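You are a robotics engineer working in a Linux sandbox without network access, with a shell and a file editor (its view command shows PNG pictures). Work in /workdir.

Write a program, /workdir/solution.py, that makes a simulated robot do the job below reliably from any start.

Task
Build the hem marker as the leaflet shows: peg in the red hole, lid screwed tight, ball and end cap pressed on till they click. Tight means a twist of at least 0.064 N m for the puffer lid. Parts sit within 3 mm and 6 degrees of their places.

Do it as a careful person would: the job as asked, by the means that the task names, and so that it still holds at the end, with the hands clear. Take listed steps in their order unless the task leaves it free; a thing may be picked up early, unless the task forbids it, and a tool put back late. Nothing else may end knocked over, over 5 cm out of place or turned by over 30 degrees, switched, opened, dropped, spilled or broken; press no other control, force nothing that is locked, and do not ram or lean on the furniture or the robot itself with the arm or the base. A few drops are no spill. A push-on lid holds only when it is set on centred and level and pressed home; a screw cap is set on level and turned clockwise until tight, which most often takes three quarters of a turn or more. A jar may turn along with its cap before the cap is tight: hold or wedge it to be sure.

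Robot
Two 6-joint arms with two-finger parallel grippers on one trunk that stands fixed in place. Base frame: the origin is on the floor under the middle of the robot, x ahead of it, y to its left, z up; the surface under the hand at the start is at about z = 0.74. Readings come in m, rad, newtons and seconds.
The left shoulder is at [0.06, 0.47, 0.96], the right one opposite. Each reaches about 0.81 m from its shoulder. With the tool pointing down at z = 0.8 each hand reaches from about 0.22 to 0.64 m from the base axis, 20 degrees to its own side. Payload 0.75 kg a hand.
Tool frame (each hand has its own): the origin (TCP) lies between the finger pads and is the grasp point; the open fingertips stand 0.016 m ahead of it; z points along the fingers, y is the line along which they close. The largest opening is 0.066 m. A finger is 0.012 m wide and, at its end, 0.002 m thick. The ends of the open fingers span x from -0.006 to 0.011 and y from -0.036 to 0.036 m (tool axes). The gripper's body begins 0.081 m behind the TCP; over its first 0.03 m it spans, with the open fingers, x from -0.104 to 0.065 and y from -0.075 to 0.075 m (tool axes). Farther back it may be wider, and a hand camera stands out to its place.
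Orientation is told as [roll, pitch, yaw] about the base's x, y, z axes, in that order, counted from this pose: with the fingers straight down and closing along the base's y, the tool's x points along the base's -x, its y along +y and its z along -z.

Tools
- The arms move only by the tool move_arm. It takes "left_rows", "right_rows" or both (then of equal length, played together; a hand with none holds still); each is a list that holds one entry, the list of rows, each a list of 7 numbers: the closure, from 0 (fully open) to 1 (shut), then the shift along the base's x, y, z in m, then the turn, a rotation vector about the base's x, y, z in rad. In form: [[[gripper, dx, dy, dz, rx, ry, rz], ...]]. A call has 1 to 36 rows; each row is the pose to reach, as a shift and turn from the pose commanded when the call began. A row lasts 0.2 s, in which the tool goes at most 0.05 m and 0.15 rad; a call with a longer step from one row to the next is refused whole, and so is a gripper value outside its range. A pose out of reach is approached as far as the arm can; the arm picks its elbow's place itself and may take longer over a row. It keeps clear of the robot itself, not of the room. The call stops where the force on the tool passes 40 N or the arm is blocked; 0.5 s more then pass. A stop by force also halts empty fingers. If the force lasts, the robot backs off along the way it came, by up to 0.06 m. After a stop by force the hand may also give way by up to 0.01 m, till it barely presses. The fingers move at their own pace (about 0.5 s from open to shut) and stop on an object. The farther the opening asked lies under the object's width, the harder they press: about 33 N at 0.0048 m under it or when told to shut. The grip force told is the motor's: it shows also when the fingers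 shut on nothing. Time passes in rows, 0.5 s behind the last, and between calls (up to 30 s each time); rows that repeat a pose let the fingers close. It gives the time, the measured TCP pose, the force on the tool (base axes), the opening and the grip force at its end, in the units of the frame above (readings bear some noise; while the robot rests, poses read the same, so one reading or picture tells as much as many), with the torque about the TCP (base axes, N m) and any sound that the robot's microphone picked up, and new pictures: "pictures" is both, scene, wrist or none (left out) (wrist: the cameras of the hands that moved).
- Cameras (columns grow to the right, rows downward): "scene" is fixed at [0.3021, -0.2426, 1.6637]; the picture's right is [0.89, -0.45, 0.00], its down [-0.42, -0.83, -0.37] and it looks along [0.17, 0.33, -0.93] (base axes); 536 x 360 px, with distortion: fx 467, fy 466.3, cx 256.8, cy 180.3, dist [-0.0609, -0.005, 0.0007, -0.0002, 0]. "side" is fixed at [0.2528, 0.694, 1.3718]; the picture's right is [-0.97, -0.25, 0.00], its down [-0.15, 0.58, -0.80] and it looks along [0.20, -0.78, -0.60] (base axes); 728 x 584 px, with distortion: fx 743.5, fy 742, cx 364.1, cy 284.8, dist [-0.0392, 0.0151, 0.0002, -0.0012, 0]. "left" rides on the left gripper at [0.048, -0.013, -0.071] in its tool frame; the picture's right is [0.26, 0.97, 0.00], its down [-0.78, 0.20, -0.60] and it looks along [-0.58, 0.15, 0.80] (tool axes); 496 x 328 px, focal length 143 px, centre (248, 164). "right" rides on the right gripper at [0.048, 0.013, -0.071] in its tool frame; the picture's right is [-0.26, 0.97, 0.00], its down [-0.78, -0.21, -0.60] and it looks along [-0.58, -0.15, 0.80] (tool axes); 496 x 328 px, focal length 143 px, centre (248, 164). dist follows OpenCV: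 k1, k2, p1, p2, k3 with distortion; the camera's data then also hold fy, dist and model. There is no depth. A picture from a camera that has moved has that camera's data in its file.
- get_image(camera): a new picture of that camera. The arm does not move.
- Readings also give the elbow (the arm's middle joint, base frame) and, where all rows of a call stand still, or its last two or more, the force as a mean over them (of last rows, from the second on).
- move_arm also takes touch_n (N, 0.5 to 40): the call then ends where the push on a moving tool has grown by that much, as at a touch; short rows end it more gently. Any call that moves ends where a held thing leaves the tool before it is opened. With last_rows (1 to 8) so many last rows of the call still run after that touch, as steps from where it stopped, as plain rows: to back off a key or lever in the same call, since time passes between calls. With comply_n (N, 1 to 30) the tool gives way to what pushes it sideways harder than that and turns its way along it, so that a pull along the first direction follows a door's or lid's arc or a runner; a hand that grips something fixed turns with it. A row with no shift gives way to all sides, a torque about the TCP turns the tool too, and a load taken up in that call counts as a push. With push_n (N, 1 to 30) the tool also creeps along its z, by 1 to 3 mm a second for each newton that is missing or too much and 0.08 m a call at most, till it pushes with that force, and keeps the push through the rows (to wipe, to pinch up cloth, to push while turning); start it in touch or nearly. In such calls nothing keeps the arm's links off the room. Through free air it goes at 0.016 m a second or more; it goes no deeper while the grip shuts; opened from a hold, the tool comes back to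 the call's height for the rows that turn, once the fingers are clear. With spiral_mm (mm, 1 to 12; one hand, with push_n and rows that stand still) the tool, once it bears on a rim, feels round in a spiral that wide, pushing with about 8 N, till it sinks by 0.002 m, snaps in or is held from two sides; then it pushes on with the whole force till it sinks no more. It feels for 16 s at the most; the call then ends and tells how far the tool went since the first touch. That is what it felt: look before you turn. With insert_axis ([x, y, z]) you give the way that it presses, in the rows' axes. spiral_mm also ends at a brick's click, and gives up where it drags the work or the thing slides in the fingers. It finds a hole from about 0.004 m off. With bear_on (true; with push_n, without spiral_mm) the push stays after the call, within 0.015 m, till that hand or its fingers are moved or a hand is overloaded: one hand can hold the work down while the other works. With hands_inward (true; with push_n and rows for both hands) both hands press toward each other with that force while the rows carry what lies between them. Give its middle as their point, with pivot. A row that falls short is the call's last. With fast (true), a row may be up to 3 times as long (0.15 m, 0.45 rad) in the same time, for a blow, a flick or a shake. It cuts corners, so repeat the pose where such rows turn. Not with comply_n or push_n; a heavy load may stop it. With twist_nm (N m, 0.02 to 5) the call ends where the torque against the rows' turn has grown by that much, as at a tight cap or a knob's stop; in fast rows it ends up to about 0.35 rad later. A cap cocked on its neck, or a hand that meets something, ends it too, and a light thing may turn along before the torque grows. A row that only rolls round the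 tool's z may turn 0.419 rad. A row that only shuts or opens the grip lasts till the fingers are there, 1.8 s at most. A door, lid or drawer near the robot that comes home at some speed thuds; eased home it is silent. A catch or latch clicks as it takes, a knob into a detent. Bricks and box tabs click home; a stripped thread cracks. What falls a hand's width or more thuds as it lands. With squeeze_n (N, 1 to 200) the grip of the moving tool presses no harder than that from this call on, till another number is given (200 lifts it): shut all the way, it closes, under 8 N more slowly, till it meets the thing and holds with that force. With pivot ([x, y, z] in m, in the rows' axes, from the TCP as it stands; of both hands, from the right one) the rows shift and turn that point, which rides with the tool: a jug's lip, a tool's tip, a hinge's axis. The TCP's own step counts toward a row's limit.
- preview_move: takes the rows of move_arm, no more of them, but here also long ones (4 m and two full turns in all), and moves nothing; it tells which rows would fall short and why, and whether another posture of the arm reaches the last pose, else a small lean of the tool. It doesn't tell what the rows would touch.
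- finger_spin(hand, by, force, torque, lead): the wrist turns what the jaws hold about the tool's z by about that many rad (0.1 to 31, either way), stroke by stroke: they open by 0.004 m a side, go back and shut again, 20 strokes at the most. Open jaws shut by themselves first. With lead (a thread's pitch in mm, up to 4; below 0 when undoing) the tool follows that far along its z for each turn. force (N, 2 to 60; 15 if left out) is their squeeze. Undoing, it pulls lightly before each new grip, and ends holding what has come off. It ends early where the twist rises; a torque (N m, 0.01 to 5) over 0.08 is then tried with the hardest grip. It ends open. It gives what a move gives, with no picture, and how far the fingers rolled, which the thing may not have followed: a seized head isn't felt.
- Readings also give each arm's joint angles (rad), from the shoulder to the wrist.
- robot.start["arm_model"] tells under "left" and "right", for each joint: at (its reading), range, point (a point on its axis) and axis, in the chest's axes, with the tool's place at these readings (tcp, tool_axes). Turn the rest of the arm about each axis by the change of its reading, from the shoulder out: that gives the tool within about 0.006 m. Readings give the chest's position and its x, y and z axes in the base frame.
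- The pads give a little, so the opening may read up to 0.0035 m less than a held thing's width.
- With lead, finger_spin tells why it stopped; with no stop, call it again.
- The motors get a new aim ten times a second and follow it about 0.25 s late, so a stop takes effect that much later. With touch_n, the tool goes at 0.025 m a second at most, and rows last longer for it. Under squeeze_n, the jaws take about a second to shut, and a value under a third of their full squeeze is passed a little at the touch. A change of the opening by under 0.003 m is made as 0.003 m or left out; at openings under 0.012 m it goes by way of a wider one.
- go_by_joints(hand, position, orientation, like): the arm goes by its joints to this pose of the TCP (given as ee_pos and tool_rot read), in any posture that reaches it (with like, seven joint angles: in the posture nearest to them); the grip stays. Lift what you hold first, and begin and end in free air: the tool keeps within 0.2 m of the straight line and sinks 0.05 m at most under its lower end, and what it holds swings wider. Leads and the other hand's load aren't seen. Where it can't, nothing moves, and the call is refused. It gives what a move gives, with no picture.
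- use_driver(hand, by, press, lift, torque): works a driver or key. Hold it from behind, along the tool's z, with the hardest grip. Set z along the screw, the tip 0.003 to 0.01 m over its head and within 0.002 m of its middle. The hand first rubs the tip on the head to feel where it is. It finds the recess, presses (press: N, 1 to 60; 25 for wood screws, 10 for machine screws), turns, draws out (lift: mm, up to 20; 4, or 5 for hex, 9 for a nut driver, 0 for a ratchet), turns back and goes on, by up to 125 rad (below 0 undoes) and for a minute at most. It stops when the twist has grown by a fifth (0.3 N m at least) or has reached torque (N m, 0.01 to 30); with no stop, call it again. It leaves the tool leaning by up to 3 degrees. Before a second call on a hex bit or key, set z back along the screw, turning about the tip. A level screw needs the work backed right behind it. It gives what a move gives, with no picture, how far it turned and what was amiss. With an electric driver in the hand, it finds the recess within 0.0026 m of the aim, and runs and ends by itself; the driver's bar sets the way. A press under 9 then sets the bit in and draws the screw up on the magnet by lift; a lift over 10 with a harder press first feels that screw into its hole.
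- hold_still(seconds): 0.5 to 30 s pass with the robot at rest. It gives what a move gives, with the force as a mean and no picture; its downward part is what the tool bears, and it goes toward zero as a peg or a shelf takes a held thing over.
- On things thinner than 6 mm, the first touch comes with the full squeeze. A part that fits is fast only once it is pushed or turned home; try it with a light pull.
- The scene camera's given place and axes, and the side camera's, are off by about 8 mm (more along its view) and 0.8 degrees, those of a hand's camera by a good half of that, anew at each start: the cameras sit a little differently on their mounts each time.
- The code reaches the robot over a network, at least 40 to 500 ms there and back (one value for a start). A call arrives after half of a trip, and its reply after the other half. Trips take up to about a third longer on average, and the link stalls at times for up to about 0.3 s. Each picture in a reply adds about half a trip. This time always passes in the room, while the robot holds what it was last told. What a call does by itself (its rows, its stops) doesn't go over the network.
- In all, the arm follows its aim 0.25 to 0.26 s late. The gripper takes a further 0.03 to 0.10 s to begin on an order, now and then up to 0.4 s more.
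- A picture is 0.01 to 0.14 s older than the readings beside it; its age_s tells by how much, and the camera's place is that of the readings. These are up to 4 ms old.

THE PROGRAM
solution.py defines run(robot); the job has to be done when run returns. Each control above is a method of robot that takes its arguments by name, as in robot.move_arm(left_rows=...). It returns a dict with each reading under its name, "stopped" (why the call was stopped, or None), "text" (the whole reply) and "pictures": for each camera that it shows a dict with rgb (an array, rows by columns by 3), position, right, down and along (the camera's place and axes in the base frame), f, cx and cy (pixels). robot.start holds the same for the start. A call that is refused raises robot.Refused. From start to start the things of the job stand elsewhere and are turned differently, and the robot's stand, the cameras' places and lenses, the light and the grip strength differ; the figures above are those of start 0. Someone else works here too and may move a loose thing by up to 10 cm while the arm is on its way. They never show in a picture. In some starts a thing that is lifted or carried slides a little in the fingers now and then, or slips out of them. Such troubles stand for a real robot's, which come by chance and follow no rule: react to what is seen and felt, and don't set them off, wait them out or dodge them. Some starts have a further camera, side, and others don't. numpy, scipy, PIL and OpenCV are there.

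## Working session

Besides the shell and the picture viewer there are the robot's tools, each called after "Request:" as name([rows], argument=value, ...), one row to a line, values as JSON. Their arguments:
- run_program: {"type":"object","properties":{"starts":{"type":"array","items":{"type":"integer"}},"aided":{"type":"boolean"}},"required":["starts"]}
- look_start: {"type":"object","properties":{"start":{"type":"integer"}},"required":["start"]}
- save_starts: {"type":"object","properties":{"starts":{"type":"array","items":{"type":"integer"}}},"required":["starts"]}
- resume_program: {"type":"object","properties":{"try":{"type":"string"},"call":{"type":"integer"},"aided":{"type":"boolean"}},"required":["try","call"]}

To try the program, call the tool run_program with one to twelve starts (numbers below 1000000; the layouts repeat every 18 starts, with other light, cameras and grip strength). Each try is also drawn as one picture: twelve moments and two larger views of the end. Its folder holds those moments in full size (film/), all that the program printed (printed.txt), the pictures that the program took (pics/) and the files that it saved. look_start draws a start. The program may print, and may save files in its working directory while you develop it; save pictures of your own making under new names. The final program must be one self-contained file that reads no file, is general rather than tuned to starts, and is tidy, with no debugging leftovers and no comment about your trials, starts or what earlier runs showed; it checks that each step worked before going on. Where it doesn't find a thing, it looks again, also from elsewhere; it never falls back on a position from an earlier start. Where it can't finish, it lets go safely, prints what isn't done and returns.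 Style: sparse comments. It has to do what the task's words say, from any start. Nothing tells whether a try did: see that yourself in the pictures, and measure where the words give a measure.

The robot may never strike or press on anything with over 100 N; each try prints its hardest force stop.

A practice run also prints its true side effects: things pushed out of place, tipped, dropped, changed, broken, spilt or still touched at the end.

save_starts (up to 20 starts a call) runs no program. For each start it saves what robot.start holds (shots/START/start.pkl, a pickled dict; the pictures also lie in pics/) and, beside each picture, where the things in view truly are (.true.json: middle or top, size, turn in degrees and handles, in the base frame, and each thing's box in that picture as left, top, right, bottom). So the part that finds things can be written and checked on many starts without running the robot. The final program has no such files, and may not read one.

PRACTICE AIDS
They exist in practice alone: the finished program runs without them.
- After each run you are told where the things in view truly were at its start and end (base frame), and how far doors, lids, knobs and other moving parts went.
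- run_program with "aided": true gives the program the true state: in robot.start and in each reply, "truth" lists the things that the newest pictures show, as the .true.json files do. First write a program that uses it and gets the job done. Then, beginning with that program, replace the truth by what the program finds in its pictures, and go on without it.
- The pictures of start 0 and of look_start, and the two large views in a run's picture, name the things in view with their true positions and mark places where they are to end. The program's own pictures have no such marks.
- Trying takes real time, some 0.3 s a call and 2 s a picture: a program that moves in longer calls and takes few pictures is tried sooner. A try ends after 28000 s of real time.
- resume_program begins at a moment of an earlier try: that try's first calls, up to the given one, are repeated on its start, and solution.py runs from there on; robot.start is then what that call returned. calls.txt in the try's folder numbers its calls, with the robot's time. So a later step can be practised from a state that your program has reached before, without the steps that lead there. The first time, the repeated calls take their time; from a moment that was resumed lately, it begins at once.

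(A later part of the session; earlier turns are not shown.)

```bash
cd /workdir && cat src/j_skills.py
```

```text
# ---------------------------------------------------------------- handling

class Fitter(Planner):
    site = None

    def holder(self, part):
        return next((arm for arm in self.arms if arm.held is part), None)

    def take(self, arm, part, T, grasp):
        part.put(T)
        self.park(self.other(arm))
        self.travel(arm, T @ grasp.T @ at(0, 0, -45), min(grasp.width + 26 * MM, FULL_WIDTH))
        for back in (45, 18):
            if back < 45:
                self.glide(arm, part.world() @ grasp.T @ at(0, 0, -back), pace=0.3)
            self.look(arm.side)
            change = gap(T, part.world())
            if not part.known or norm(change[:3]) > 0.02 or norm(change[3:]) > 0.3:
                raise Trouble(f'the {part.name} is not where it was')
        arm.closure = 1 - opening(grasp.width) / FULL_WIDTH
        self.glide(arm, part.world() @ grasp.T, rest=2, free=False)
        self.grip(arm, 0, squeeze_n=200)
        if abs(arm.width + 1.5 * MM - grasp.width) > 4 * MM:
            self.withdraw(arm, opening(max(grasp.width, arm.width)))
            part.loosen(part.sliding(8, 15))
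            grasp.cost += 0.4
            raise Trouble(f'the grip on the {part.name} missed')
        arm.held, arm.grasp, arm.source, part.seat = part, grasp, part.world(), None
        part.attach(arm.hand)
        self.centre(arm)
        part.loosen(part.play((1.2, 0.4, 1.2), (1, 3, 1), arm.hand.T[:3, :3], apply(part.world(), grasp.point)), afresh=True)

    def pick(self, arm, part, T, grasp):
        self.take(arm, part, T, grasp)
        self.glide(arm, shifted(arm.hand.T, EZ * 0.03), pace=0.25)
        self.check_hold(arm)

    @staticmethod
    def centre(arm):
        """Moves the held part as the closing fingers do."""
        part, grasp = arm.held, arm.grasp
        point = apply(part.T, grasp.point)
        if not part.kind.round:
            part.T = turned(part.T, rotvec(swing(part.T[:3, :3] @ grasp.T[:3, 1], EY)), point)
        part.T = shifted(part.T, -EY * point[1])

    def check_hold(self, arm, *cameras):
        """Finds anew how the part sits in the fingers."""
        part, axes = arm.held, arm.hand.T[:3, :3]
        part.loosen(part.play((0.8, 0.15, 0.8), (0.3, 2, 0.3), axes, apply(part.world(), arm.grasp.point)))
        self.verify(part, part.play((10, 0.5, 10), (2, 35, 2), axes, arm.hand.T[:3, 3]), arm.side, *cameras)

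    def withdraw(self, arm, width):
        self.grip(arm, width)
        self.glide(arm, arm.hand.T @ at(0, 0, -42), pace=0.25)

    def put(self, arm, T):
        part = arm.held
        self.park(self.other(arm))
        self.travel(arm, shifted(T, EZ * 0.03) @ inv(part.T))
        self.check_hold(arm)
        self.glide(arm, shifted(T, -EZ * MM) @ inv(part.T), rest=2, free=False)
        self.leave(arm)

    def drag(self, arm, grasp, T):
        foot = self.parts['foot']
        self.take(arm, foot, foot.world(), grasp)
        goal, hand = T @ inv(foot.T), arm.hand
        try:
            self.glide(arm, goal, pace=0.3, free=False)
            for _ in range(2):
                miss = offset(hand.T, goal)
                if not arm.adrift and (norm(miss[:2]) > 3 * MM or abs(miss[5]) > 3 * DEG):
                    level = shifted(turned(hand.T, EZ * miss[5], hand.T[:3, 3]), miss[:3] * (1, 1, 0))
                    self.lean(arm, arm.aim + hand.follow([level])[0] - hand.angles)
        finally:
            if arm.held:
                self.relax(arm)
                self.leave(arm)

    def site_foot(self, mate):
        """Drags the foot to where the remaining steps can be reached."""
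        foot, mates, site = self.parts['foot'], MATES[MATES.index(mate):], None
        self.locate(foot)
        for _ in range(7):
            site, drag = self.choose_drag(mates, site)
            if not drag:
                break
            self.parts['peg'].rocked |= self.parts['slider'].done
            self.drag(*drag)
            self.locate(foot)
            if self.outlook(foot.world(), mates) < self.outlook(site, mates) + 1.5:
                break
        self.site = foot.world()

    def leave(self, arm):
        """Lets go of a part that touches the table."""
        part = arm.held
        self.let_go(arm)
        T = part.world()
        rest = part.kind.rest(T[2, :3] if not part.kind.round else (-np.hypot(*T[2, :2]), 0, T[2, 2]))
        up = rest[2, :3] if not part.kind.round or abs(rest[2, 2]) > 0.99 else np.r_[unit(T[2, :2]) * -rest[2, 0], rest[2, 2]]
        T = turned(T, rotvec(swing(T[:3, :3] @ up, EZ)), part.centre())
        part.lying = T if (T - part.kind.laid(T))[2, 3] > 8 * MM else part.kind.laid(T)
        part.put(part.lying)
        part.loosen(part.sliding(3, 5), afresh=True)
        if part.kind.round and abs(rest[2, 2]) < 0.9:
            part.loosen(part.play(0, 4, pivot=apply(part.world(), part.kind.weight_centre)))
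        self.withdraw(arm, opening(arm.grasp.width))
        self.look(arm.side)

    def set_down(self, arm, mate):
        part = arm.held
        if apply(part.world(), part.kind.bulk.corners)[:, 2].min() < TABLE + 4 * MM:
            return self.leave(arm)
        T = self.choose_place(arm, mate)[1]
        self.put(arm, arm.source if T is None else T)

    def require(self, cost, what):
        if np.isinf(cost):
            self.site = None
            raise Trouble(f'no way to {what}')

    def fetch(self, mate):
        part, foot = self.parts[mate.name], self.parts['foot']
        self.overview()
        self.locate(foot)
        if norm(gap(self.site, foot.world())[:3]) > 0.015:
            return self.site_foot(mate)
        self.locate(part)
        cost, arm, T, grasp = self.choose_pick(mate)
        self.require(cost, f'take the {part.name}')
        self.pick(arm, part, T, grasp)

    def deliver(self, arm, mate):
        """Takes a held part to its place, or lays it down where it can be taken better."""
        foot = self.parts['foot']
        if not (foot.known and foot.sure):
            self.overview()
            self.locate(foot)
        costs, spins = self.fit_costs(arm, mate, [arm.hold()])
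        cost, T = self.choose_place(arm, mate) if costs.min() > REGRASP + 0.5 else (np.inf, None)
        if cost + arm.held.regrasps < costs.min():
            arm.held.regrasps += 1
            return self.put(arm, T)
        self.require(costs.min(), f'go on with the {mate.name}')
        Fitting(self, arm, mate, spins[costs.argmin()]).carry_out()

    def press_on(self, mate):
        """Looks again at a part that stopped short of its place, and takes hold of it anew if need be."""
        part = self.parts[mate.name]
        cost, arm, spin, grasp = self.choose_touch(mate, part.kind.grasps)
        self.require(cost, f'take hold of the {part.name} again')
        fitting = Fitting(self, arm, mate, spin)
        self.park(self.other(arm))
        self.travel(arm, fitting.pose(fitting.out()) @ grasp.T @ at(0, 0, -45), opening(grasp.width))
        if not fitting.inspect():
            self.take(arm, part, fitting.pose(fitting.out()), grasp)
            fitting.carry_out()

    def push_peg(self):
        """Pushes the peg home again: the slider on it works it outwards whenever it is rocked."""
        peg = self.parts['peg']
        cost, arm, spin, poke = self.choose_touch(PEG, POKES)
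        self.require(cost, 'reach the peg')
        fitting = Fitting(self, arm, PEG, spin)

        def tool(out):
            return peg.parent.world() @ PEG.slump @ PEG.pose(out * MM) @ spin @ poke.T

        self.park(self.other(arm))
        self.travel(arm, tool(30), 0)
        self.look(arm.side)
        self.glide(arm, tool(12), pace=0.25)
        self.look(arm.side)
        for force in (1.5, 2.5, 3.5):
            self.glide(arm, tool(0), free=False)
            self.lean(arm, arm.aim + arm.lead(force * fitting.way(), fitting.tip()))
            self.glide(arm, tool(14))
            peg.loosen(peg.play((0, 0, 1.5), 0, peg.world()[:3, :3]))
            self.look(arm.side)
            if fitting.out() < 1.5 * MM:
                break
        peg.done, peg.rocked = fitting.out() < 2.8 * MM, False
        self.glide(arm, tool(30), pace=0.3)

    def advance(self, mate):
        part, peg = self.parts[mate.name], self.parts['peg']
        if self.holder(part):
            self.deliver(self.holder(part), mate)
        elif self.site is None:
            self.overview()
            self.site_foot(mate)
        elif peg.rocked:
            self.push_peg()
        elif part.parent is not self.parts[mate.host]:
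            self.fetch(mate)
        elif part.seat and part.name == 'lid':
            Screwing(self, mate).carry_out()
        else:
            self.press_on(mate)

    def complete(self, mate):
        part, troubles, self.setbacks = self.parts[mate.name], 0, 0
        for _ in range(50):
            if part.done and not self.parts['peg'].rocked or self.setbacks > 8:
                break
            try:
                if troubles > 1 and self.holder(part):
                    self.set_down(self.holder(part), mate)
                    troubles = 0
                self.advance(mate)
            except (Trouble, self.robot.Refused) as trouble:
                print(trouble)
                troubles, self.setbacks = troubles + 1, self.setbacks + 1
        return part.done

    def build(self):
        self.survey()
        for mate in MATES:
            if not self.complete(mate):
                break

    def finish(self):
        undone = [mate for mate in MATES if not self.parts[mate.name].done]
        for arm in self.arms:
            with suppress(Trouble, self.robot.Refused):
                if arm.held:
                    self.set_down(arm, undone[0])
                self.park(arm)
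        print('not done: ' + ', '.join(mate.name for mate in undone) if undone else 'the hem marker is built')
```

```bash
cd /workdir && cat src/k_fitting.py
```

```text
# ---------------------------------------------------------------- fitting

class Fitting:
    """Puts a held part into its place while the other hand watches."""

    def __init__(self, shop, arm, mate, spin):
        self.shop, self.arm, self.mate, self.spin = shop, arm, mate, spin
        self.part, self.host, self.eyes = shop.parts[mate.name], shop.parts[mate.host], []

    def way(self):
        return (self.host.world() @ self.mate.home)[:3, :3] @ self.mate.way

    def tip(self):
        return apply(self.part.world(), self.mate.tip)

    def out(self):
        return (apply(self.host.world() @ self.mate.home, self.mate.tip) - self.tip()) @ self.way()

    def pose(self, out):
        return self.host.world() @ self.mate.pose(out) @ self.spin

    def tool(self, out):
        return self.pose(out) @ inv(self.part.T)

    def watch(self):
        foot = self.shop.parts['foot']
        foot.loosen(foot.sliding(0.3, 0.2))
        self.shop.check_hold(self.arm, *self.eyes)
        if not (self.host.placed() and foot.sure):
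            raise Trouble(f'the {self.host.name} is not where it was')

    def feed(self, out, radius, force, rows=32):
        """Brings the part to a depth on its line, its tip circling and pushing as told."""
        arm, hand, now, k = self.arm, self.arm.hand, self.out(), np.arange(1, rows + 1)
        if arm.adrift:
            self.shop.relax(arm)
        poses = [shifted(blend(hand.T, self.tool(now), onto), self.way() * (now - out) * along) for onto, along in zip(ramp(k, 0, 4), ease(rows))]
        phase = 0.8 * k + self.shop.rng.uniform(0, 2 * np.pi)
        circle = np.c_[np.cos(phase), np.sin(phase)] @ self.part.world()[:3, :2].T * radius * np.sin(np.pi * k / rows)[:, None]
        aims = arm.aims_along(hand.follow(poses) + circle @ arm.sway(self.tip()).T)
        lead = np.outer(ramp(np.r_[0, k], 2, 6), arm.lead(force * self.way(), self.tip()))
        self.shop.play(arm, aims + lead, free=False)

    def approach(self):
        shop, arm, depth, eye = self.shop, self.arm, self.mate.depth, self.shop.other(self.arm)
        shop.park(eye)
        shop.travel(arm, self.tool(depth + 0.02))
        self.watch()
        lookout = shop.choose_lookout(arm, self.mate, self.spin)
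        if lookout is not None:
            shop.travel(eye, lookout, FULL_WIDTH)
            self.eyes = [eye.side]
            self.watch()

    def enter(self):
        depth = self.mate.depth
        for _ in range(4):
            self.shop.glide(self.arm, self.tool(depth + 5 * MM))
            self.watch()
            for radius, force in ((1.6, 1.0), (2.6, 1.5), (3.6, 2.0)):
                self.feed(min(depth - 0.5 * MM, self.out()), radius * MM, force)
                if self.entered():
                    break
            self.watch()
            if self.entered():
                return
        self.shop.glide(self.arm, self.tool(depth + 0.02), free=False)
        raise Trouble(f'the {self.part.name} does not go in')

    def sink(self):
        goal, stalls = self.mate.drop, 0
        while self.out() > goal + 1.5 * MM and stalls < 3:
            before = self.out()
            step = min(before - goal, 0.025 / (1 + stalls))
            self.feed(before - step, (0.6 + 0.5 * stalls) * MM, 1.0 + stalls, 20)
            self.watch()
            stalls += before - self.out() < max(0.3 * step, 1.5 * MM)

    def press(self):
        shop, arm = self.shop, self.arm
        shop.relax(arm)
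        rest = arm.aim
        for force in range(6, 28, 3):
            if shop.lean(arm, rest + arm.lead(force * self.way(), self.tip()))['stopped'] or self.part.clicked:
                break
        if not arm.adrift:
            shop.lean(arm, rest + arm.lead(3 * self.way(), self.tip()))
        shop.relax(arm)
        self.watch()

    def release(self):
        shop, arm, part, left = self.shop, self.arm, self.part, max(self.out(), 0)
        if arm.held:
            shop.relax(arm)
            shop.let_go(arm)
        part.attach(self.host)
        part.known, part.T = True, self.mate.pose(left) @ self.spin
        shop.parts['peg'].rocked |= part.rides_on(shop.parts['slider']) or part.name == 'cap'
        shop.withdraw(arm, arm.grasp.width + 9 * MM)
        if not self.inspect():
            raise Trouble(f'the {part.name} is not home')

    def inspect(self):
        """Sees whether the part that was let go has stayed, and tells whether it is home."""
        part, mate = self.part, self.mate
        left, rest = max(self.out(), 0), mate.drop * (part.name == 'lid')
        part.T = mate.slump @ mate.pose((left + rest) / 2) @ self.spin
        span, axes = abs(left - rest) / 2 / MM, part.world()[:3, :3]
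        part.loosen(part.play((0.4, 0.4, 1.5 + min(span, 5)), mate.play[1], axes, apply(part.world(), EZ * mate.play[2] * MM)), afresh=True)
        if self.shop.verify(part, part.play((1, 1, 4 + span), 3, axes, part.centre()), self.arm.side, *self.eyes) < 0.35:
            part.attach(None)
            part.known, part.lying = False, None
            raise Trouble(f'the {part.name} did not stay in its place')
        if self.out() > rest + 2.5 * MM or mate.clicks and not part.clicked:
            return False
        part.seat, part.done = (mate.slump @ mate.pose(rest) @ self.spin, *mate.play), part.name != 'lid'
        part.rattle(0.3)
        return True

    def entered(self):
        return self.out() < self.mate.depth - 2.5 * MM and norm(gap(self.tool(self.out()) @ self.part.T, self.part.world())[:3]) < 8 * MM

    def carry_out(self):
        try:
            if not self.entered():
                self.approach()
                self.enter()
            self.sink()
            if self.mate.clicks and not self.part.clicked:
                self.press()
        except Trouble:
            if not self.entered():
                raise
        self.release()


class Screwing:
    """Turns the lid on its thread, stroke by stroke, with a grip that slips once the lid is tight."""
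    PITCH, TWIST = 2.25 * MM, 0.07

    def __init__(self, shop, mate):
        self.shop, self.mate, self.lid = shop, mate, shop.parts[mate.name]
        cost, self.arm, self.grasp, self.start, self.span = shop.choose_stroke(self.lid.kind.grasps)
        self.wide = self.grasp.width + 10 * MM
        shop.require(cost, 'turn the lid')

    def tool(self, angle):
        return self.lid.world() @ about(2, self.start - angle) @ self.grasp.T

    def angle(self):
        return self.span / 2 - gap(self.tool(self.span / 2) @ inv(self.grasp.T), self.arm.hand.T @ inv(self.grasp.T))[5]

    def out(self):
        return (self.lid.T - self.mate.home)[2, 3]

    def sweep(self, end, force=0.0, **options):
        if self.arm.adrift:
            self.shop.relax(self.arm)
        arm, begin = self.arm, self.angle()
        rows, astray = int(abs(end - begin) / 0.09) + 3, gap(self.tool(begin), arm.hand.T)
        poses = [nudge(self.tool(begin + (end - begin) * along), astray * (1 - along)) for along in ease(rows)]
        lead = np.outer(ramp(np.arange(rows + 1), 0, 3), arm.lead(-force * EZ, self.lid.centre()))
        return self.shop.play(arm, arm.aims_along(arm.hand.follow(poses)) + lead, free=False, **options)

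    def stroke(self):
        """Grips, turns and lets go, and notes the twist at the end."""
        shop, arm, lid = self.shop, self.arm, self.lid
        shop.look(arm.side)
        shop.glide(arm, self.tool(0), free=False)
        shop.grip(arm, 0, squeeze_n=13 + 5 * (sum(home for _, home in lid.twists) > 3))
        if abs(arm.width + MM - self.grasp.width) > 3 * MM:
            shop.withdraw(arm, self.wide)
            raise Trouble('the grip on the lid missed')
        reply = self.sweep(self.span, 1.0, twist_nm=2 * self.TWIST)
        left = lid.seat[0][2, 3] - self.mate.home[2, 3]
        down = np.clip(self.PITCH * self.angle() / (2 * np.pi), 0, left)
        lid.T, lid.seat = shifted(lid.T, -EZ * down), (shifted(lid.seat[0], -EZ * down), *lid.seat[1:])
        lid.twists.append((np.inf if reply['stopped'] else reply[arm.side + '_wrist_torque'][2], left - down < 0.1 * MM))
        shop.grip(arm, self.wide, squeeze_n=200)

    def tight(self):
        """Whether the lid is down and has twice needed a twist beyond that of running on."""
        twists, home = np.array(self.lid.twists).T
        running = np.median(twists[(home == 0) & np.isfinite(twists)].tolist() or [np.inf])
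        return self.out() < 1.5 * MM and (twists[home > 0] >= running + self.TWIST).sum() >= 2

    def carry_out(self):
        """Makes two strokes; after more, the peg may have crept out too far."""
        shop, arm = self.shop, self.arm
        shop.park(shop.other(arm))
        shop.travel(arm, self.tool(0) @ at(0, 0, -40), self.wide)
        shop.look(arm.side)
        shop.glide(arm, self.tool(0), free=False)
        shop.parts['peg'].rocked = True
        self.stroke()
        if not self.tight():
            self.sweep(0)
            self.stroke()
        shop.withdraw(arm, self.wide)
        self.lid.done = self.tight()
        if not self.lid.done and sum(home for _, home in self.lid.twists) > 8:
            raise Trouble('the lid does not get tight')


def run(robot):
    shop = Fitter(robot)
    try:
        shop.build()
    except (Trouble, robot.Refused) as trouble:
        print(trouble)
    shop.finish()
```

```bash
cd /workdir && cat src/b_shapes.py src/e_belief.py
```

```text
# ---------------------------------------------------------------- shapes (mm)

class Kind:
    """A part: its shape, the ways to hold it and to lie, and the twin poses that only its details tell apart."""

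    def __init__(self, colour, shape, holds=(), round_=False, cell=1.6 * MM, slants=(0,), twins=()):
        self.colour, self.shape, self.round, self.slants = colour, shape, round_, np.array(slants) * DEG
        self.twins, self.details = twins, [piece for piece in shape if piece.colour not in (None, colour)]
        self.bulk = Bulk(shape, cell, 20 * MM + 3 * cell)
        self.skin = self.bulk.skin(5 * cell)
        solids = [piece for piece in shape if isinstance(piece, Solid)]
        self.weight_centre = np.average([s.centre for s in solids], axis=0, weights=[s.volume for s in solids])
        self.rests = self.resting_poses()
        self.grasps = [g for hold in holds for g in self.grasps_of(*hold)]

    def resting_poses(self):
        planes = Solid(self.bulk.corners, None).planes
        height = -planes[:, :3] @ self.weight_centre - planes[:, 3]
        under = self.weight_centre + planes[:, :3] * height[:, None]
        downs = []
        for n in planes[(under @ planes[:, :3].T + planes[:, 3]).max(1) < 1e-6, :3]:
            n = np.array([np.hypot(*n[:2]), 0, n[2]]) if self.round else n
            if all(n @ known < 0.99 for known in downs):
                downs.append(n)
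        return [self.laid(frame(R=swing(n, -EZ))) for n in sorted(downs, key=lambda n: n[2])]

    def rest(self, up):
        return max(self.rests, key=lambda T: T[2, :3] @ up)

    def laid(self, T):
        """The pose T moved up or down until the part touches the table."""
        return shifted(T, EZ * (TABLE - apply(T, self.bulk.corners)[:, 2].min()))

    def steadiness(self, T):
        """The slope on which it would tip over, lying like T."""
        X = apply(T, self.bulk.corners) - apply(T, self.weight_centre)
        feet = X[X[:, 2] < X[:, 2].min() + 0.1 * MM]
        return (feet @ circle(1 / MM, 0).T).max(0).min() / -feet[0, 2]

    def apart(self, A, B):
        """Whether two poses differ by more than a fit can bridge."""
        axes = (A - B)[:3, 2:3] if self.round else (A - B)[:3, :3]
        return norm(apply(A - B, self.bulk.centre)) > 7 * MM or norm(axes.T).max() > 0.3

    def alike(self, T, count=18):
        """The poses that look like T and may differ in how the part can be taken from the table."""
        if not self.round:
            return T[None]
        if abs(T[2, 2]) > 0.95:
            return T @ about(2, np.arange(count) * 2 * np.pi / count)
        return T @ about(2, heading(T[2]) + np.r_[self.slants, self.slants + np.pi])

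    def grasps_of(self, point, across, width, cost=0.0, fits=True):
        point, y, width = np.array(point) * MM, unit(across), width * MM
        for lean in np.arange(0, 181 if self.round else 360, 12) * DEG:
            z = turn(y * lean) @ unit(y * y[2] - EZ)
            for roll in (1, -1):
                for depth in (12, 7):
                    T = frame(point, np.c_[np.cross(y, z) * roll, y * roll, z]) @ at(-3, 0, -depth)
                    shut, wide = (self.bulk.distance(apply(T, hand_points(w))).min() for w in (width, width + 12 * MM))
                    if shut > -1.6 * MM and wide > 2.5 * MM:
                        yield Grasp(T, width, point, cost + 0.04 * (depth - 7), fits)


class Grasp:
    def __init__(self, T, width, point, cost, fits=True, caution=7.0):
        self.T, self.width, self.point, self.cost, self.fits, self.caution = T, width, point, cost, fits, caution


def finger_shape(side):
    def face(*points):
        return [(x, (17 - z) * 0.1, z) for x, z in points]

    def piece(points):
        return hull(np.array(points) * (1, side, 1), creases=False)

    knuckle = [(17 + 9.6 * np.cos(a), -50.1 + 9.6 * np.sin(a)) for a in np.arange(16) * np.pi / 8]
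    return [piece(face((-1.9, 16.2), (7.8, 16), (-20.6, -55.6), (-26.8, -53.9))
                  + [(-1.9, 2.4, 16.2), (-20.6, 27, -55.6), (-26.8, 27, -53.9), (-12.3, 23.4, -34.7), (-20, 23.4, -34.7)]),
            piece(face((8, 16.2), (-1.9, 16.2), (10.5, -43.7), (18.7, -36.8))
                  + [(8, 2.4, 16.2), (-1.9, 2.4, 16.2), (18.7, 25.6, -36.8), (10.5, 25.6, -43.7)]),
            piece(face(*knuckle) + [(x, 27, z) for x, z in knuckle]),
            piece([(x, y, z) for x in (-19.2, 18.9) for y in (8, 27) for z in (-55.6, -82)])]


def screw_holes(side):
    ring = circle(1.1, 0, 12)[:, [0, 2, 1]]
    return [Mark((ring + np.array([x, 7.95, -62.2]) * MM) * (1, side, 1), -side * EY, 'void') for x in (-12.2, 0, 12.1)]


def palm_shape():
    return [hull([(x, y * w, z) for x in both(23) for y in (-1, 1) for w, z in ((75, -81), (75, -100), (36, -135))]),
            box(both(24), both(30), (-165, -110)), box(both(28), both(28), (-225, -160)),
            hull([(x, y, z) for y in both(24) for x, z in ((-106, -117), (-93, -93), (-50, -116), (-63, -141))]),
            box((-60, -20), both(14), (-140, -118)), box((44, 65), both(23), (-90, -68)),
            hull([(x, y * w, z) for y in (-1, 1) for x, w, z in ((50, 17, -76), (50, 17, -86), (18, 4, -90), (18, 4, -100))])]


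def hand_points(width):
    return np.vstack([PALM_SKIN, FINGER_SKIN + EY * width / 2, (FINGER_SKIN + EY * width / 2) * (1, -1, 1)])


FINGERS = {side: Bulk(finger_shape(side)) for side in (1, -1)}
PALM = Bulk(palm_shape(), 4 * MM, 40 * MM)
FOREARM = Bulk([box((-40, 320), both(35), both(35))], 7 * MM, 50 * MM)
UPPER_ARM = [box((0, 340), both(45), both(65))]
PALM_SKIN, FOREARM_SKIN = PALM.skin(20 * MM), FOREARM.skin(45 * MM)
FINGER_SKIN = np.vstack([[p for p in FINGERS[1].skin(4 * MM) if p[2] > -2 * MM],
                         [p for p in FINGERS[1].skin(11 * MM) if p[2] <= -2 * MM]])
HAND_MARGIN = np.clip(-0.1 * hand_points(0)[:, 2], 0, 10 * MM)


def make_pokes():
    """Poses of the shut hand that touch the end of a part with the fingertips."""
    tips = np.array([p for p in hand_points(0) if p[2] > 12 * MM])
    for lean, side in [(0, 0)] + [(a * DEG, b * DEG) for a in (20, 40, 58) for b in range(0, 360, 45)]:
        way = np.r_[np.sin(lean) * np.cos(side), np.sin(lean) * np.sin(side), np.cos(lean)]
        point = np.average(tips, axis=0, weights=np.exp(tips @ way / (0.7 * MM)))
        yield Grasp(frame(R=swing(way, EZ)) @ frame(-point), 0.0, np.zeros(3), 0.6 * (1 - way[0]))


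def make_kinds():
    holes = [Mark(circle(r, 0, 16)[:, [0, 2, 1]] + np.array([0, 5.8 * side, z]) * MM, side * EY, colour) for side in (-1, 1)
             for r, z, colour in ((2.6, 49.1, None), (2.6, 74.1, None), (2.6, 99.1, None), (5.75, 74.1, 'red'))]
    plate = [(x * (50.2 + 14.8 * np.cos(a)), y * (30.2 + 14.8 * np.sin(a)), z)
             for x in (-1, 1) for y in (-1, 1) for a in np.linspace(0, np.pi / 2, 5) for z in (0, 4.2)]
    bulb = [(20.3 * np.sin(a), 31.2 - 21.4 * np.cos(a)) for a in np.linspace(0.15, np.pi - 0.15, 16)]
    return {
        'leaflet': Kind('white', [
            hull([(x, y, z) for y in both(210) for x, z in ((0, 3.5), (5, 0), (193, 262), (188, 265))], 'white'),
            hull([(x, y, z) for y in both(195) for x, z in ((10, 0), (193, 0), (193, 255))], 'white', outlined=False)], cell=6 * MM),
        'foot': Kind('navy', [
            hull(plate, 'navy'), box(both(60.2), both(40.2), (3.2, 14.1), 'navy'), box(both(14.9, -20), both(11), (14.1, 39), 'navy'),
            oblong(both(10, -20), both(6), 39), oblong(both(25.2, 28), both(8.2, -22), 14.1, 'wood')],
            [((-20, 0, 27), EX, 30), ((-20, 0, 27), EY, 22)], cell=2 * MM, twins=about(2, [np.pi])),
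        'rest': Kind('wood', [
            box(both(18), both(60), (0, 3), 'wood'), box(both(18), (-55, -43), (3, 14), 'wood'), box(both(18), (43, 55), (3, 14), 'wood')], cell=2 * MM),
        'rule': Kind('wood', [
            box(both(9.9), both(5.8), (0, 190.3), 'wood'), lathe([(2.8, 189), (2.8, 198)], 'brass', 12), *holes],
            [((0, 0, 95), EX, 20), ((0, 0, 80), EX, 20, 0.2), ((0, 0, 110), EX, 20, 0.3), ((0, 0, 95), EY, 12, 0.3)],
            twins=at(0, 0, 190.3) @ about(1, [np.pi])),
        'peg': Kind('red', [
            lathe([(7.7, 0), (7.7, 12)], 'red'), lathe([(4, 11), (4, 18.1)], 'steel', 16),
            lathe([(2.4, 17), (2.4, 40.8), (1.4, 42.3)], 'steel', 12, creases=False)],
            [((0, 0, 8.5), EY, 15.6), ((0, 0, 6), EY, 15.6, 0.1)], True),
        'slider': Kind('black', [
            box(both(13.7), both(9.6), (0, 41.4)), box(both(18.2, 58.1), both(18.2), (0, 19.3)), box((12.7, 41), both(5), (0.2, 15)),
            oblong(both(10.2), both(6.15), 41.4), oblong(both(15.3, 58.1), both(15.3), 19.3)],
            [((4, 0, 26), EY, 19.2), ((0, 0, 30), EX, 27.4, 0.2), ((52, 0, 11), EY, 36.4, 0.6)]),
        'puffer': Kind('white', [
            box(both(14.8), both(14.8), (0, 34.4), 'white'), lathe([(10.9, 33.4), (10.9, 43.4)], 'white'), Mark(circle(8.2, 43.4), EZ),
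            hull([(x, s * y, z) for x, y in ((14.3, 3.3), (35.9, 10.8)) for s in (-1, 1) for z in (25.5, 30.1)], 'brass')],
            [((0, 0, 29), EY, 29.6)] + [((0, 0, 42), (1, y, 0), 21.8, 1.0) for y in (0, 1, -1)]
            + [((0, y, z), EX, 29.6, 0.7, False) for y, z in ((9, 16), (-9, 16), (0, 10))],
            twins=about(2, np.arange(1, 4) * np.pi / 2)),
        'cartridge': Kind('sky', [lathe([(5.9, 0), (7.15, 2), (7.15, 40.8), (5.3, 43.4)], 'sky', creases=False)],
            [((0, 0, 38), EY, 14.3), ((0, 0, 22), EY, 14.3, 0.2, False)], True),
        'lid': Kind('black', [lathe([(15, 0), (15, 18.3)], 'black', 32), lathe([(3.1, 17), (3.1, 28)], 'brass', 12, creases=False)],
            [((0, 0, 12.5), EY, 30)], True),
        'ball': Kind('orange', [
            lathe(bulb, 'orange', 32, creases=False), lathe([(8.55, 1), (8.55, 14)], 'orange', creases=False),
            lathe([(9.3, 0), (9.3, 3.4)], 'orange', creases=False)],
            [((0, 0, 31), (0, 1, z), 41, 1.2 * abs(z)) for z in (0, 0.8, -0.8)], True, slants=(0, 20, -20, 38, -38)),
        'cap': Kind('brass', [lathe([(10.7, 0), (10.7, 11.9), (7, 13.7), (3, 14.6)], 'brass', creases=False)],
            [((0, 0, 8.5), EY, 21.4)], True)}


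# ---------------------------------------------------------------- belief

class Node:
    """An uncertain pose, told in its parent's frame."""
    size = 6

    def __init__(self, belief, T, parent=None):
        self.belief, self.T, self.parent = belief, T, parent
        self.slot = belief.enrol(self)

    def move(self, step):
        self.T = nudge(self.T, step)

    def slope(self):
        return np.eye(6)

    def world(self):
        return self.parent.world() @ self.T if self.parent else self.T

    def rides_on(self, other):
        return self is other or bool(self.parent and self.parent.rides_on(other))

    def twist(self, point):
        """How a point of it shifts and turns in the base's axes with each unknown."""
        G = self.parent.twist(point) if self.parent else np.zeros((6, len(self.belief.cover)))
        G[:, self.slot] = lever(self.world(), point) @ self.slope()
        return G

    def play(self, shift, twist, axes=np.eye(3), pivot=None):
        """The ways it may move, given as spreads along and about some axes."""
        T = self.world()
        spread = np.r_[np.broadcast_to(shift, 3) * MM, np.broadcast_to(twist, 3) * DEG]
        return np.linalg.solve(lever(T, T[:3, 3] if pivot is None else pivot), np.kron(np.eye(2), axes) * spread)

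    def loosen(self, play, afresh=False):
        if afresh:
            self.belief.cover[self.slot] = self.belief.cover[:, self.slot] = 0
        self.belief.cover[self.slot, self.slot] += play @ play.T

    def fade(self, keep):
        scale = np.ones(len(self.belief.cover))
        scale[self.slot] = keep
        self.belief.cover *= np.outer(scale, scale)

    def attach(self, parent):
        T, F = self.world(), np.eye(len(self.belief.cover))
        G = self.twist(T[:3, 3]) - (parent.twist(T[:3, 3]) if parent else 0)
        F[self.slot] = np.linalg.solve(lever(T, T[:3, 3]), G)
        self.belief.cover = F @ self.belief.cover @ F.T
        self.parent = parent
        self.put(T)

    def put(self, T):
        self.T = inv(self.parent.world()) @ T if self.parent else T


def lever(T, point):
    """Takes a twist in the frame T to the shift and turn at a point, in the base's axes."""
    L = np.zeros((6, 6))
    L[:3, :3] = L[3:, 3:] = T[:3, :3]
    L[:3, 3:] = skew(T[:3, 3] - point) @ T[:3, :3]
    return L


class Camera(Node):
    def __init__(self, belief, T, shift, twist, parent=None):
        super().__init__(belief, T, parent)
        self.gain = np.ones(3, np.float32)
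        self.loosen(self.play(shift, twist, self.world()[:3, :3]))


class Part(Node):
    def __init__(self, belief, name, kind):
        super().__init__(belief, np.eye(4))
        self.name, self.kind, self.lying, self.proof = name, kind, kind.rests[0], 0.0
        self.known = self.sure = self.clicked = self.done = self.rocked = False
        self.seat, self.regrasps, self.twists = None, 0, []

    def placed(self):
        return self.known and (not isinstance(self.parent, Part) or self.parent.placed())

    def centre(self):
        return apply(self.world(), self.kind.bulk.centre)

    def loosen(self, play, afresh=False):
        super().loosen(play * np.r_[np.ones(5), not self.kind.round][:, None], afresh)

    def rattle(self, keep):
        """Lets a fitted part move within its play."""
        T, shift, twist, height = self.seat
        self.fade(keep)
        self.T = blend(T, self.T, keep)
        self.loosen(self.play(shift, twist, self.world()[:3, :3], apply(self.world(), EZ * height * MM)) * np.sqrt(1 - keep ** 2))

    def sliding(self, shift, twist):
        return self.play((shift, shift, 0.1), (0.1, 0.1, twist), pivot=self.centre())


class Hand(Node):
    """Where a tool truly is: the motors' readings corrected for joint offsets, flex, the arm's seat and a wobble."""
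    size = 24
    SPREAD = np.r_[20, 20, 25, 55, 35, 35, 0, 4, 5, 15, 15, 15, 5, 5, 5, 9, 9, 9] * 1e-3
    WOBBLE = np.r_[[0.35 * MM] * 3, [0.12 * DEG] * 3]

    def __init__(self, belief, kinematics, q):
        super().__init__(belief, np.eye(4))
        self.kinematics, self.fault, self.q, self.load = kinematics, np.zeros(24), q, kinematics.load(q)
        self.loosen(np.diag(np.r_[self.SPREAD, self.WOBBLE]))
        self.move(0)

    def move(self, step):
        self.fault = self.fault + step
        self.seat = shifted(turned(np.eye(4), self.fault[15:18], self.kinematics.shoulder), self.fault[12:15])
        self.wobble = nudge(np.eye(4), self.fault[18:])
        self.angles = self.q + self.fault[:6] + self.fault[6:12] * self.load
        self.T = self.tool(self.angles)

    def slope(self):
        J = self.kinematics.jacobian(self.angles)
        seat = lever(frame(self.kinematics.shoulder), self.T[:3, 3])
        return np.c_[np.kron(np.eye(2), self.T[:3, :3].T) @ np.c_[J, J * self.load, seat], np.eye(6)]

    def arrive(self, q, shaken=0.0):
        """Takes new readings. The farther it went, the less is left of the old wobble."""
        keep = np.exp(-norm(q - self.q) / 0.2 - 0.03)
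        fade = np.r_[np.ones(18), [keep] * 6]
        self.fade(fade)
        self.loosen(np.diag(np.r_[np.zeros(18), self.WOBBLE * np.sqrt(1 - keep ** 2 + shaken ** 2)]))
        self.q, self.load = q, self.kinematics.load(q)
        self.move(self.fault * (fade - 1))

    def links(self, angles):
        return self.seat @ self.kinematics.links(angles)

    def tool(self, angles):
        return self.links(angles)[..., 6, :, :] @ self.wobble

    def solve(self, T):
        return self.kinematics.solve(inv(self.seat) @ T @ inv(self.wobble))

    def follow(self, poses):
        return np.unwrap(np.vstack([self.angles, self.solve(np.array(poses))[0]]), axis=0)[1:]

    def reading(self, angles):
        q = angles - self.fault[:6]
        return q - self.fault[6:12] * self.kinematics.load(q)


class Belief:
    """All uncertain poses with their joint covariance, corrected by pictures."""

    def __init__(self):
        self.nodes, self.cover = [], np.zeros((0, 0))

    def enrol(self, node):
        self.nodes.append(node)
        self.cover = np.pad(self.cover, (0, node.size))
        return slice(len(self.cover) - node.size, len(self.cover))

    def memory(self):
        return self.cover.copy(), [dict(vars(node)) for node in self.nodes]

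    def recall(self, memory):
        self.cover = memory[0].copy()
        for node, fields in zip(self.nodes, memory[1]):
            vars(node).update(fields)

    def settle(self, outlines, tolerances, moved):
        """Two steps towards the poses that meet the targets; returns the covariance that would follow."""
        twists = [outline.twist() for outline in outlines]
        for _ in range(2):
            A, b = np.zeros_like(self.cover), np.zeros(len(moved))
            for outline, G, tolerance in zip(outlines, twists, tolerances):
                H, e = outline.evidence(tolerance)
                A += G.T @ H @ G
                b -= G.T @ e
            cover = np.linalg.solve(np.eye(len(b)) + self.cover @ A, self.cover)
            step = cover @ (b + A @ moved) - moved
            moved += step
            for node in self.nodes:
                node.move(step[node.slot])
        return (cover + cover.T) / 2

    def fit(self, views):
        """Fits all poses to the views, coarsely by colour, then by edges; returns the outlines."""
        moved = np.zeros(len(self.cover))
        outlines = [outline for view in views for outline in view.outlines()]
        radii = np.minimum([2.6 * outline.doubt(self.cover) for outline in outlines], 48)
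        if (radii > 4).any():
            while (radii > 4).any():
                for outline, radius in zip(outlines, radii):
                    outline.place(outline.body.world())
                    outline.slide(radius) if radius > 4 else outline.snap(3)
                self.settle(outlines, 0.7 * radii.clip(3), moved)
                radii = radii / 2.2
            outlines = [outline for view in views for outline in view.outlines()]
        for radius in (3.5, 2.5, 1.5, 1.5):
            for outline in outlines:
                outline.place(outline.body.world())
                outline.snap(radius)
            sound = [outline for outline in outlines if radius > 2 or outline.quality() > 0.3]
            cover = self.settle(sound, [0.6 * radius] * len(sound), moved)
        self.cover = cover
        return outlines


def hunt(views, node, play, count=2000):
    """Searches widely for where a node's outlines fit the colours best; returns that fit."""
    rng, best = np.random.default_rng(0), 0.0
    for reach in (2.2, 1.6, 1.3):
        tries = rng.uniform(-1, 1, (count, play.shape[1])) @ play.T
        tries[0] = 0
        total, weight = np.zeros(count), 6.0
        for outline in [outline for view in views for outline in view.outlines(node)]:
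            pick, G = outline.sparse(), outline.twist()[:, node.slot]
            if len(pick):
                T, C = outline.body.world(), outline.view.camera.world()
                twists = tries @ G.T
                arms = outline.X[pick] @ T[:3, :3].T
                swept = np.cross(twists[:, 3:], arms[:, None])
                X = T[:3, 3] + arms[:, None] + twists[:, :3] + swept + np.cross(twists[:, 3:], swept) / 2
                share = outline.weight[pick] * outline.weight[outline.rim].sum() / outline.weight[pick].sum()
                total += share @ outline.contrast(outline.view.pixels(apply(inv(C), X)), reach, pick)
                weight += share.sum()
        node.move(tries[np.argmax(total)])
        play, count, best = play * 0.3, 400, float(total.max() / weight)
    return best
```

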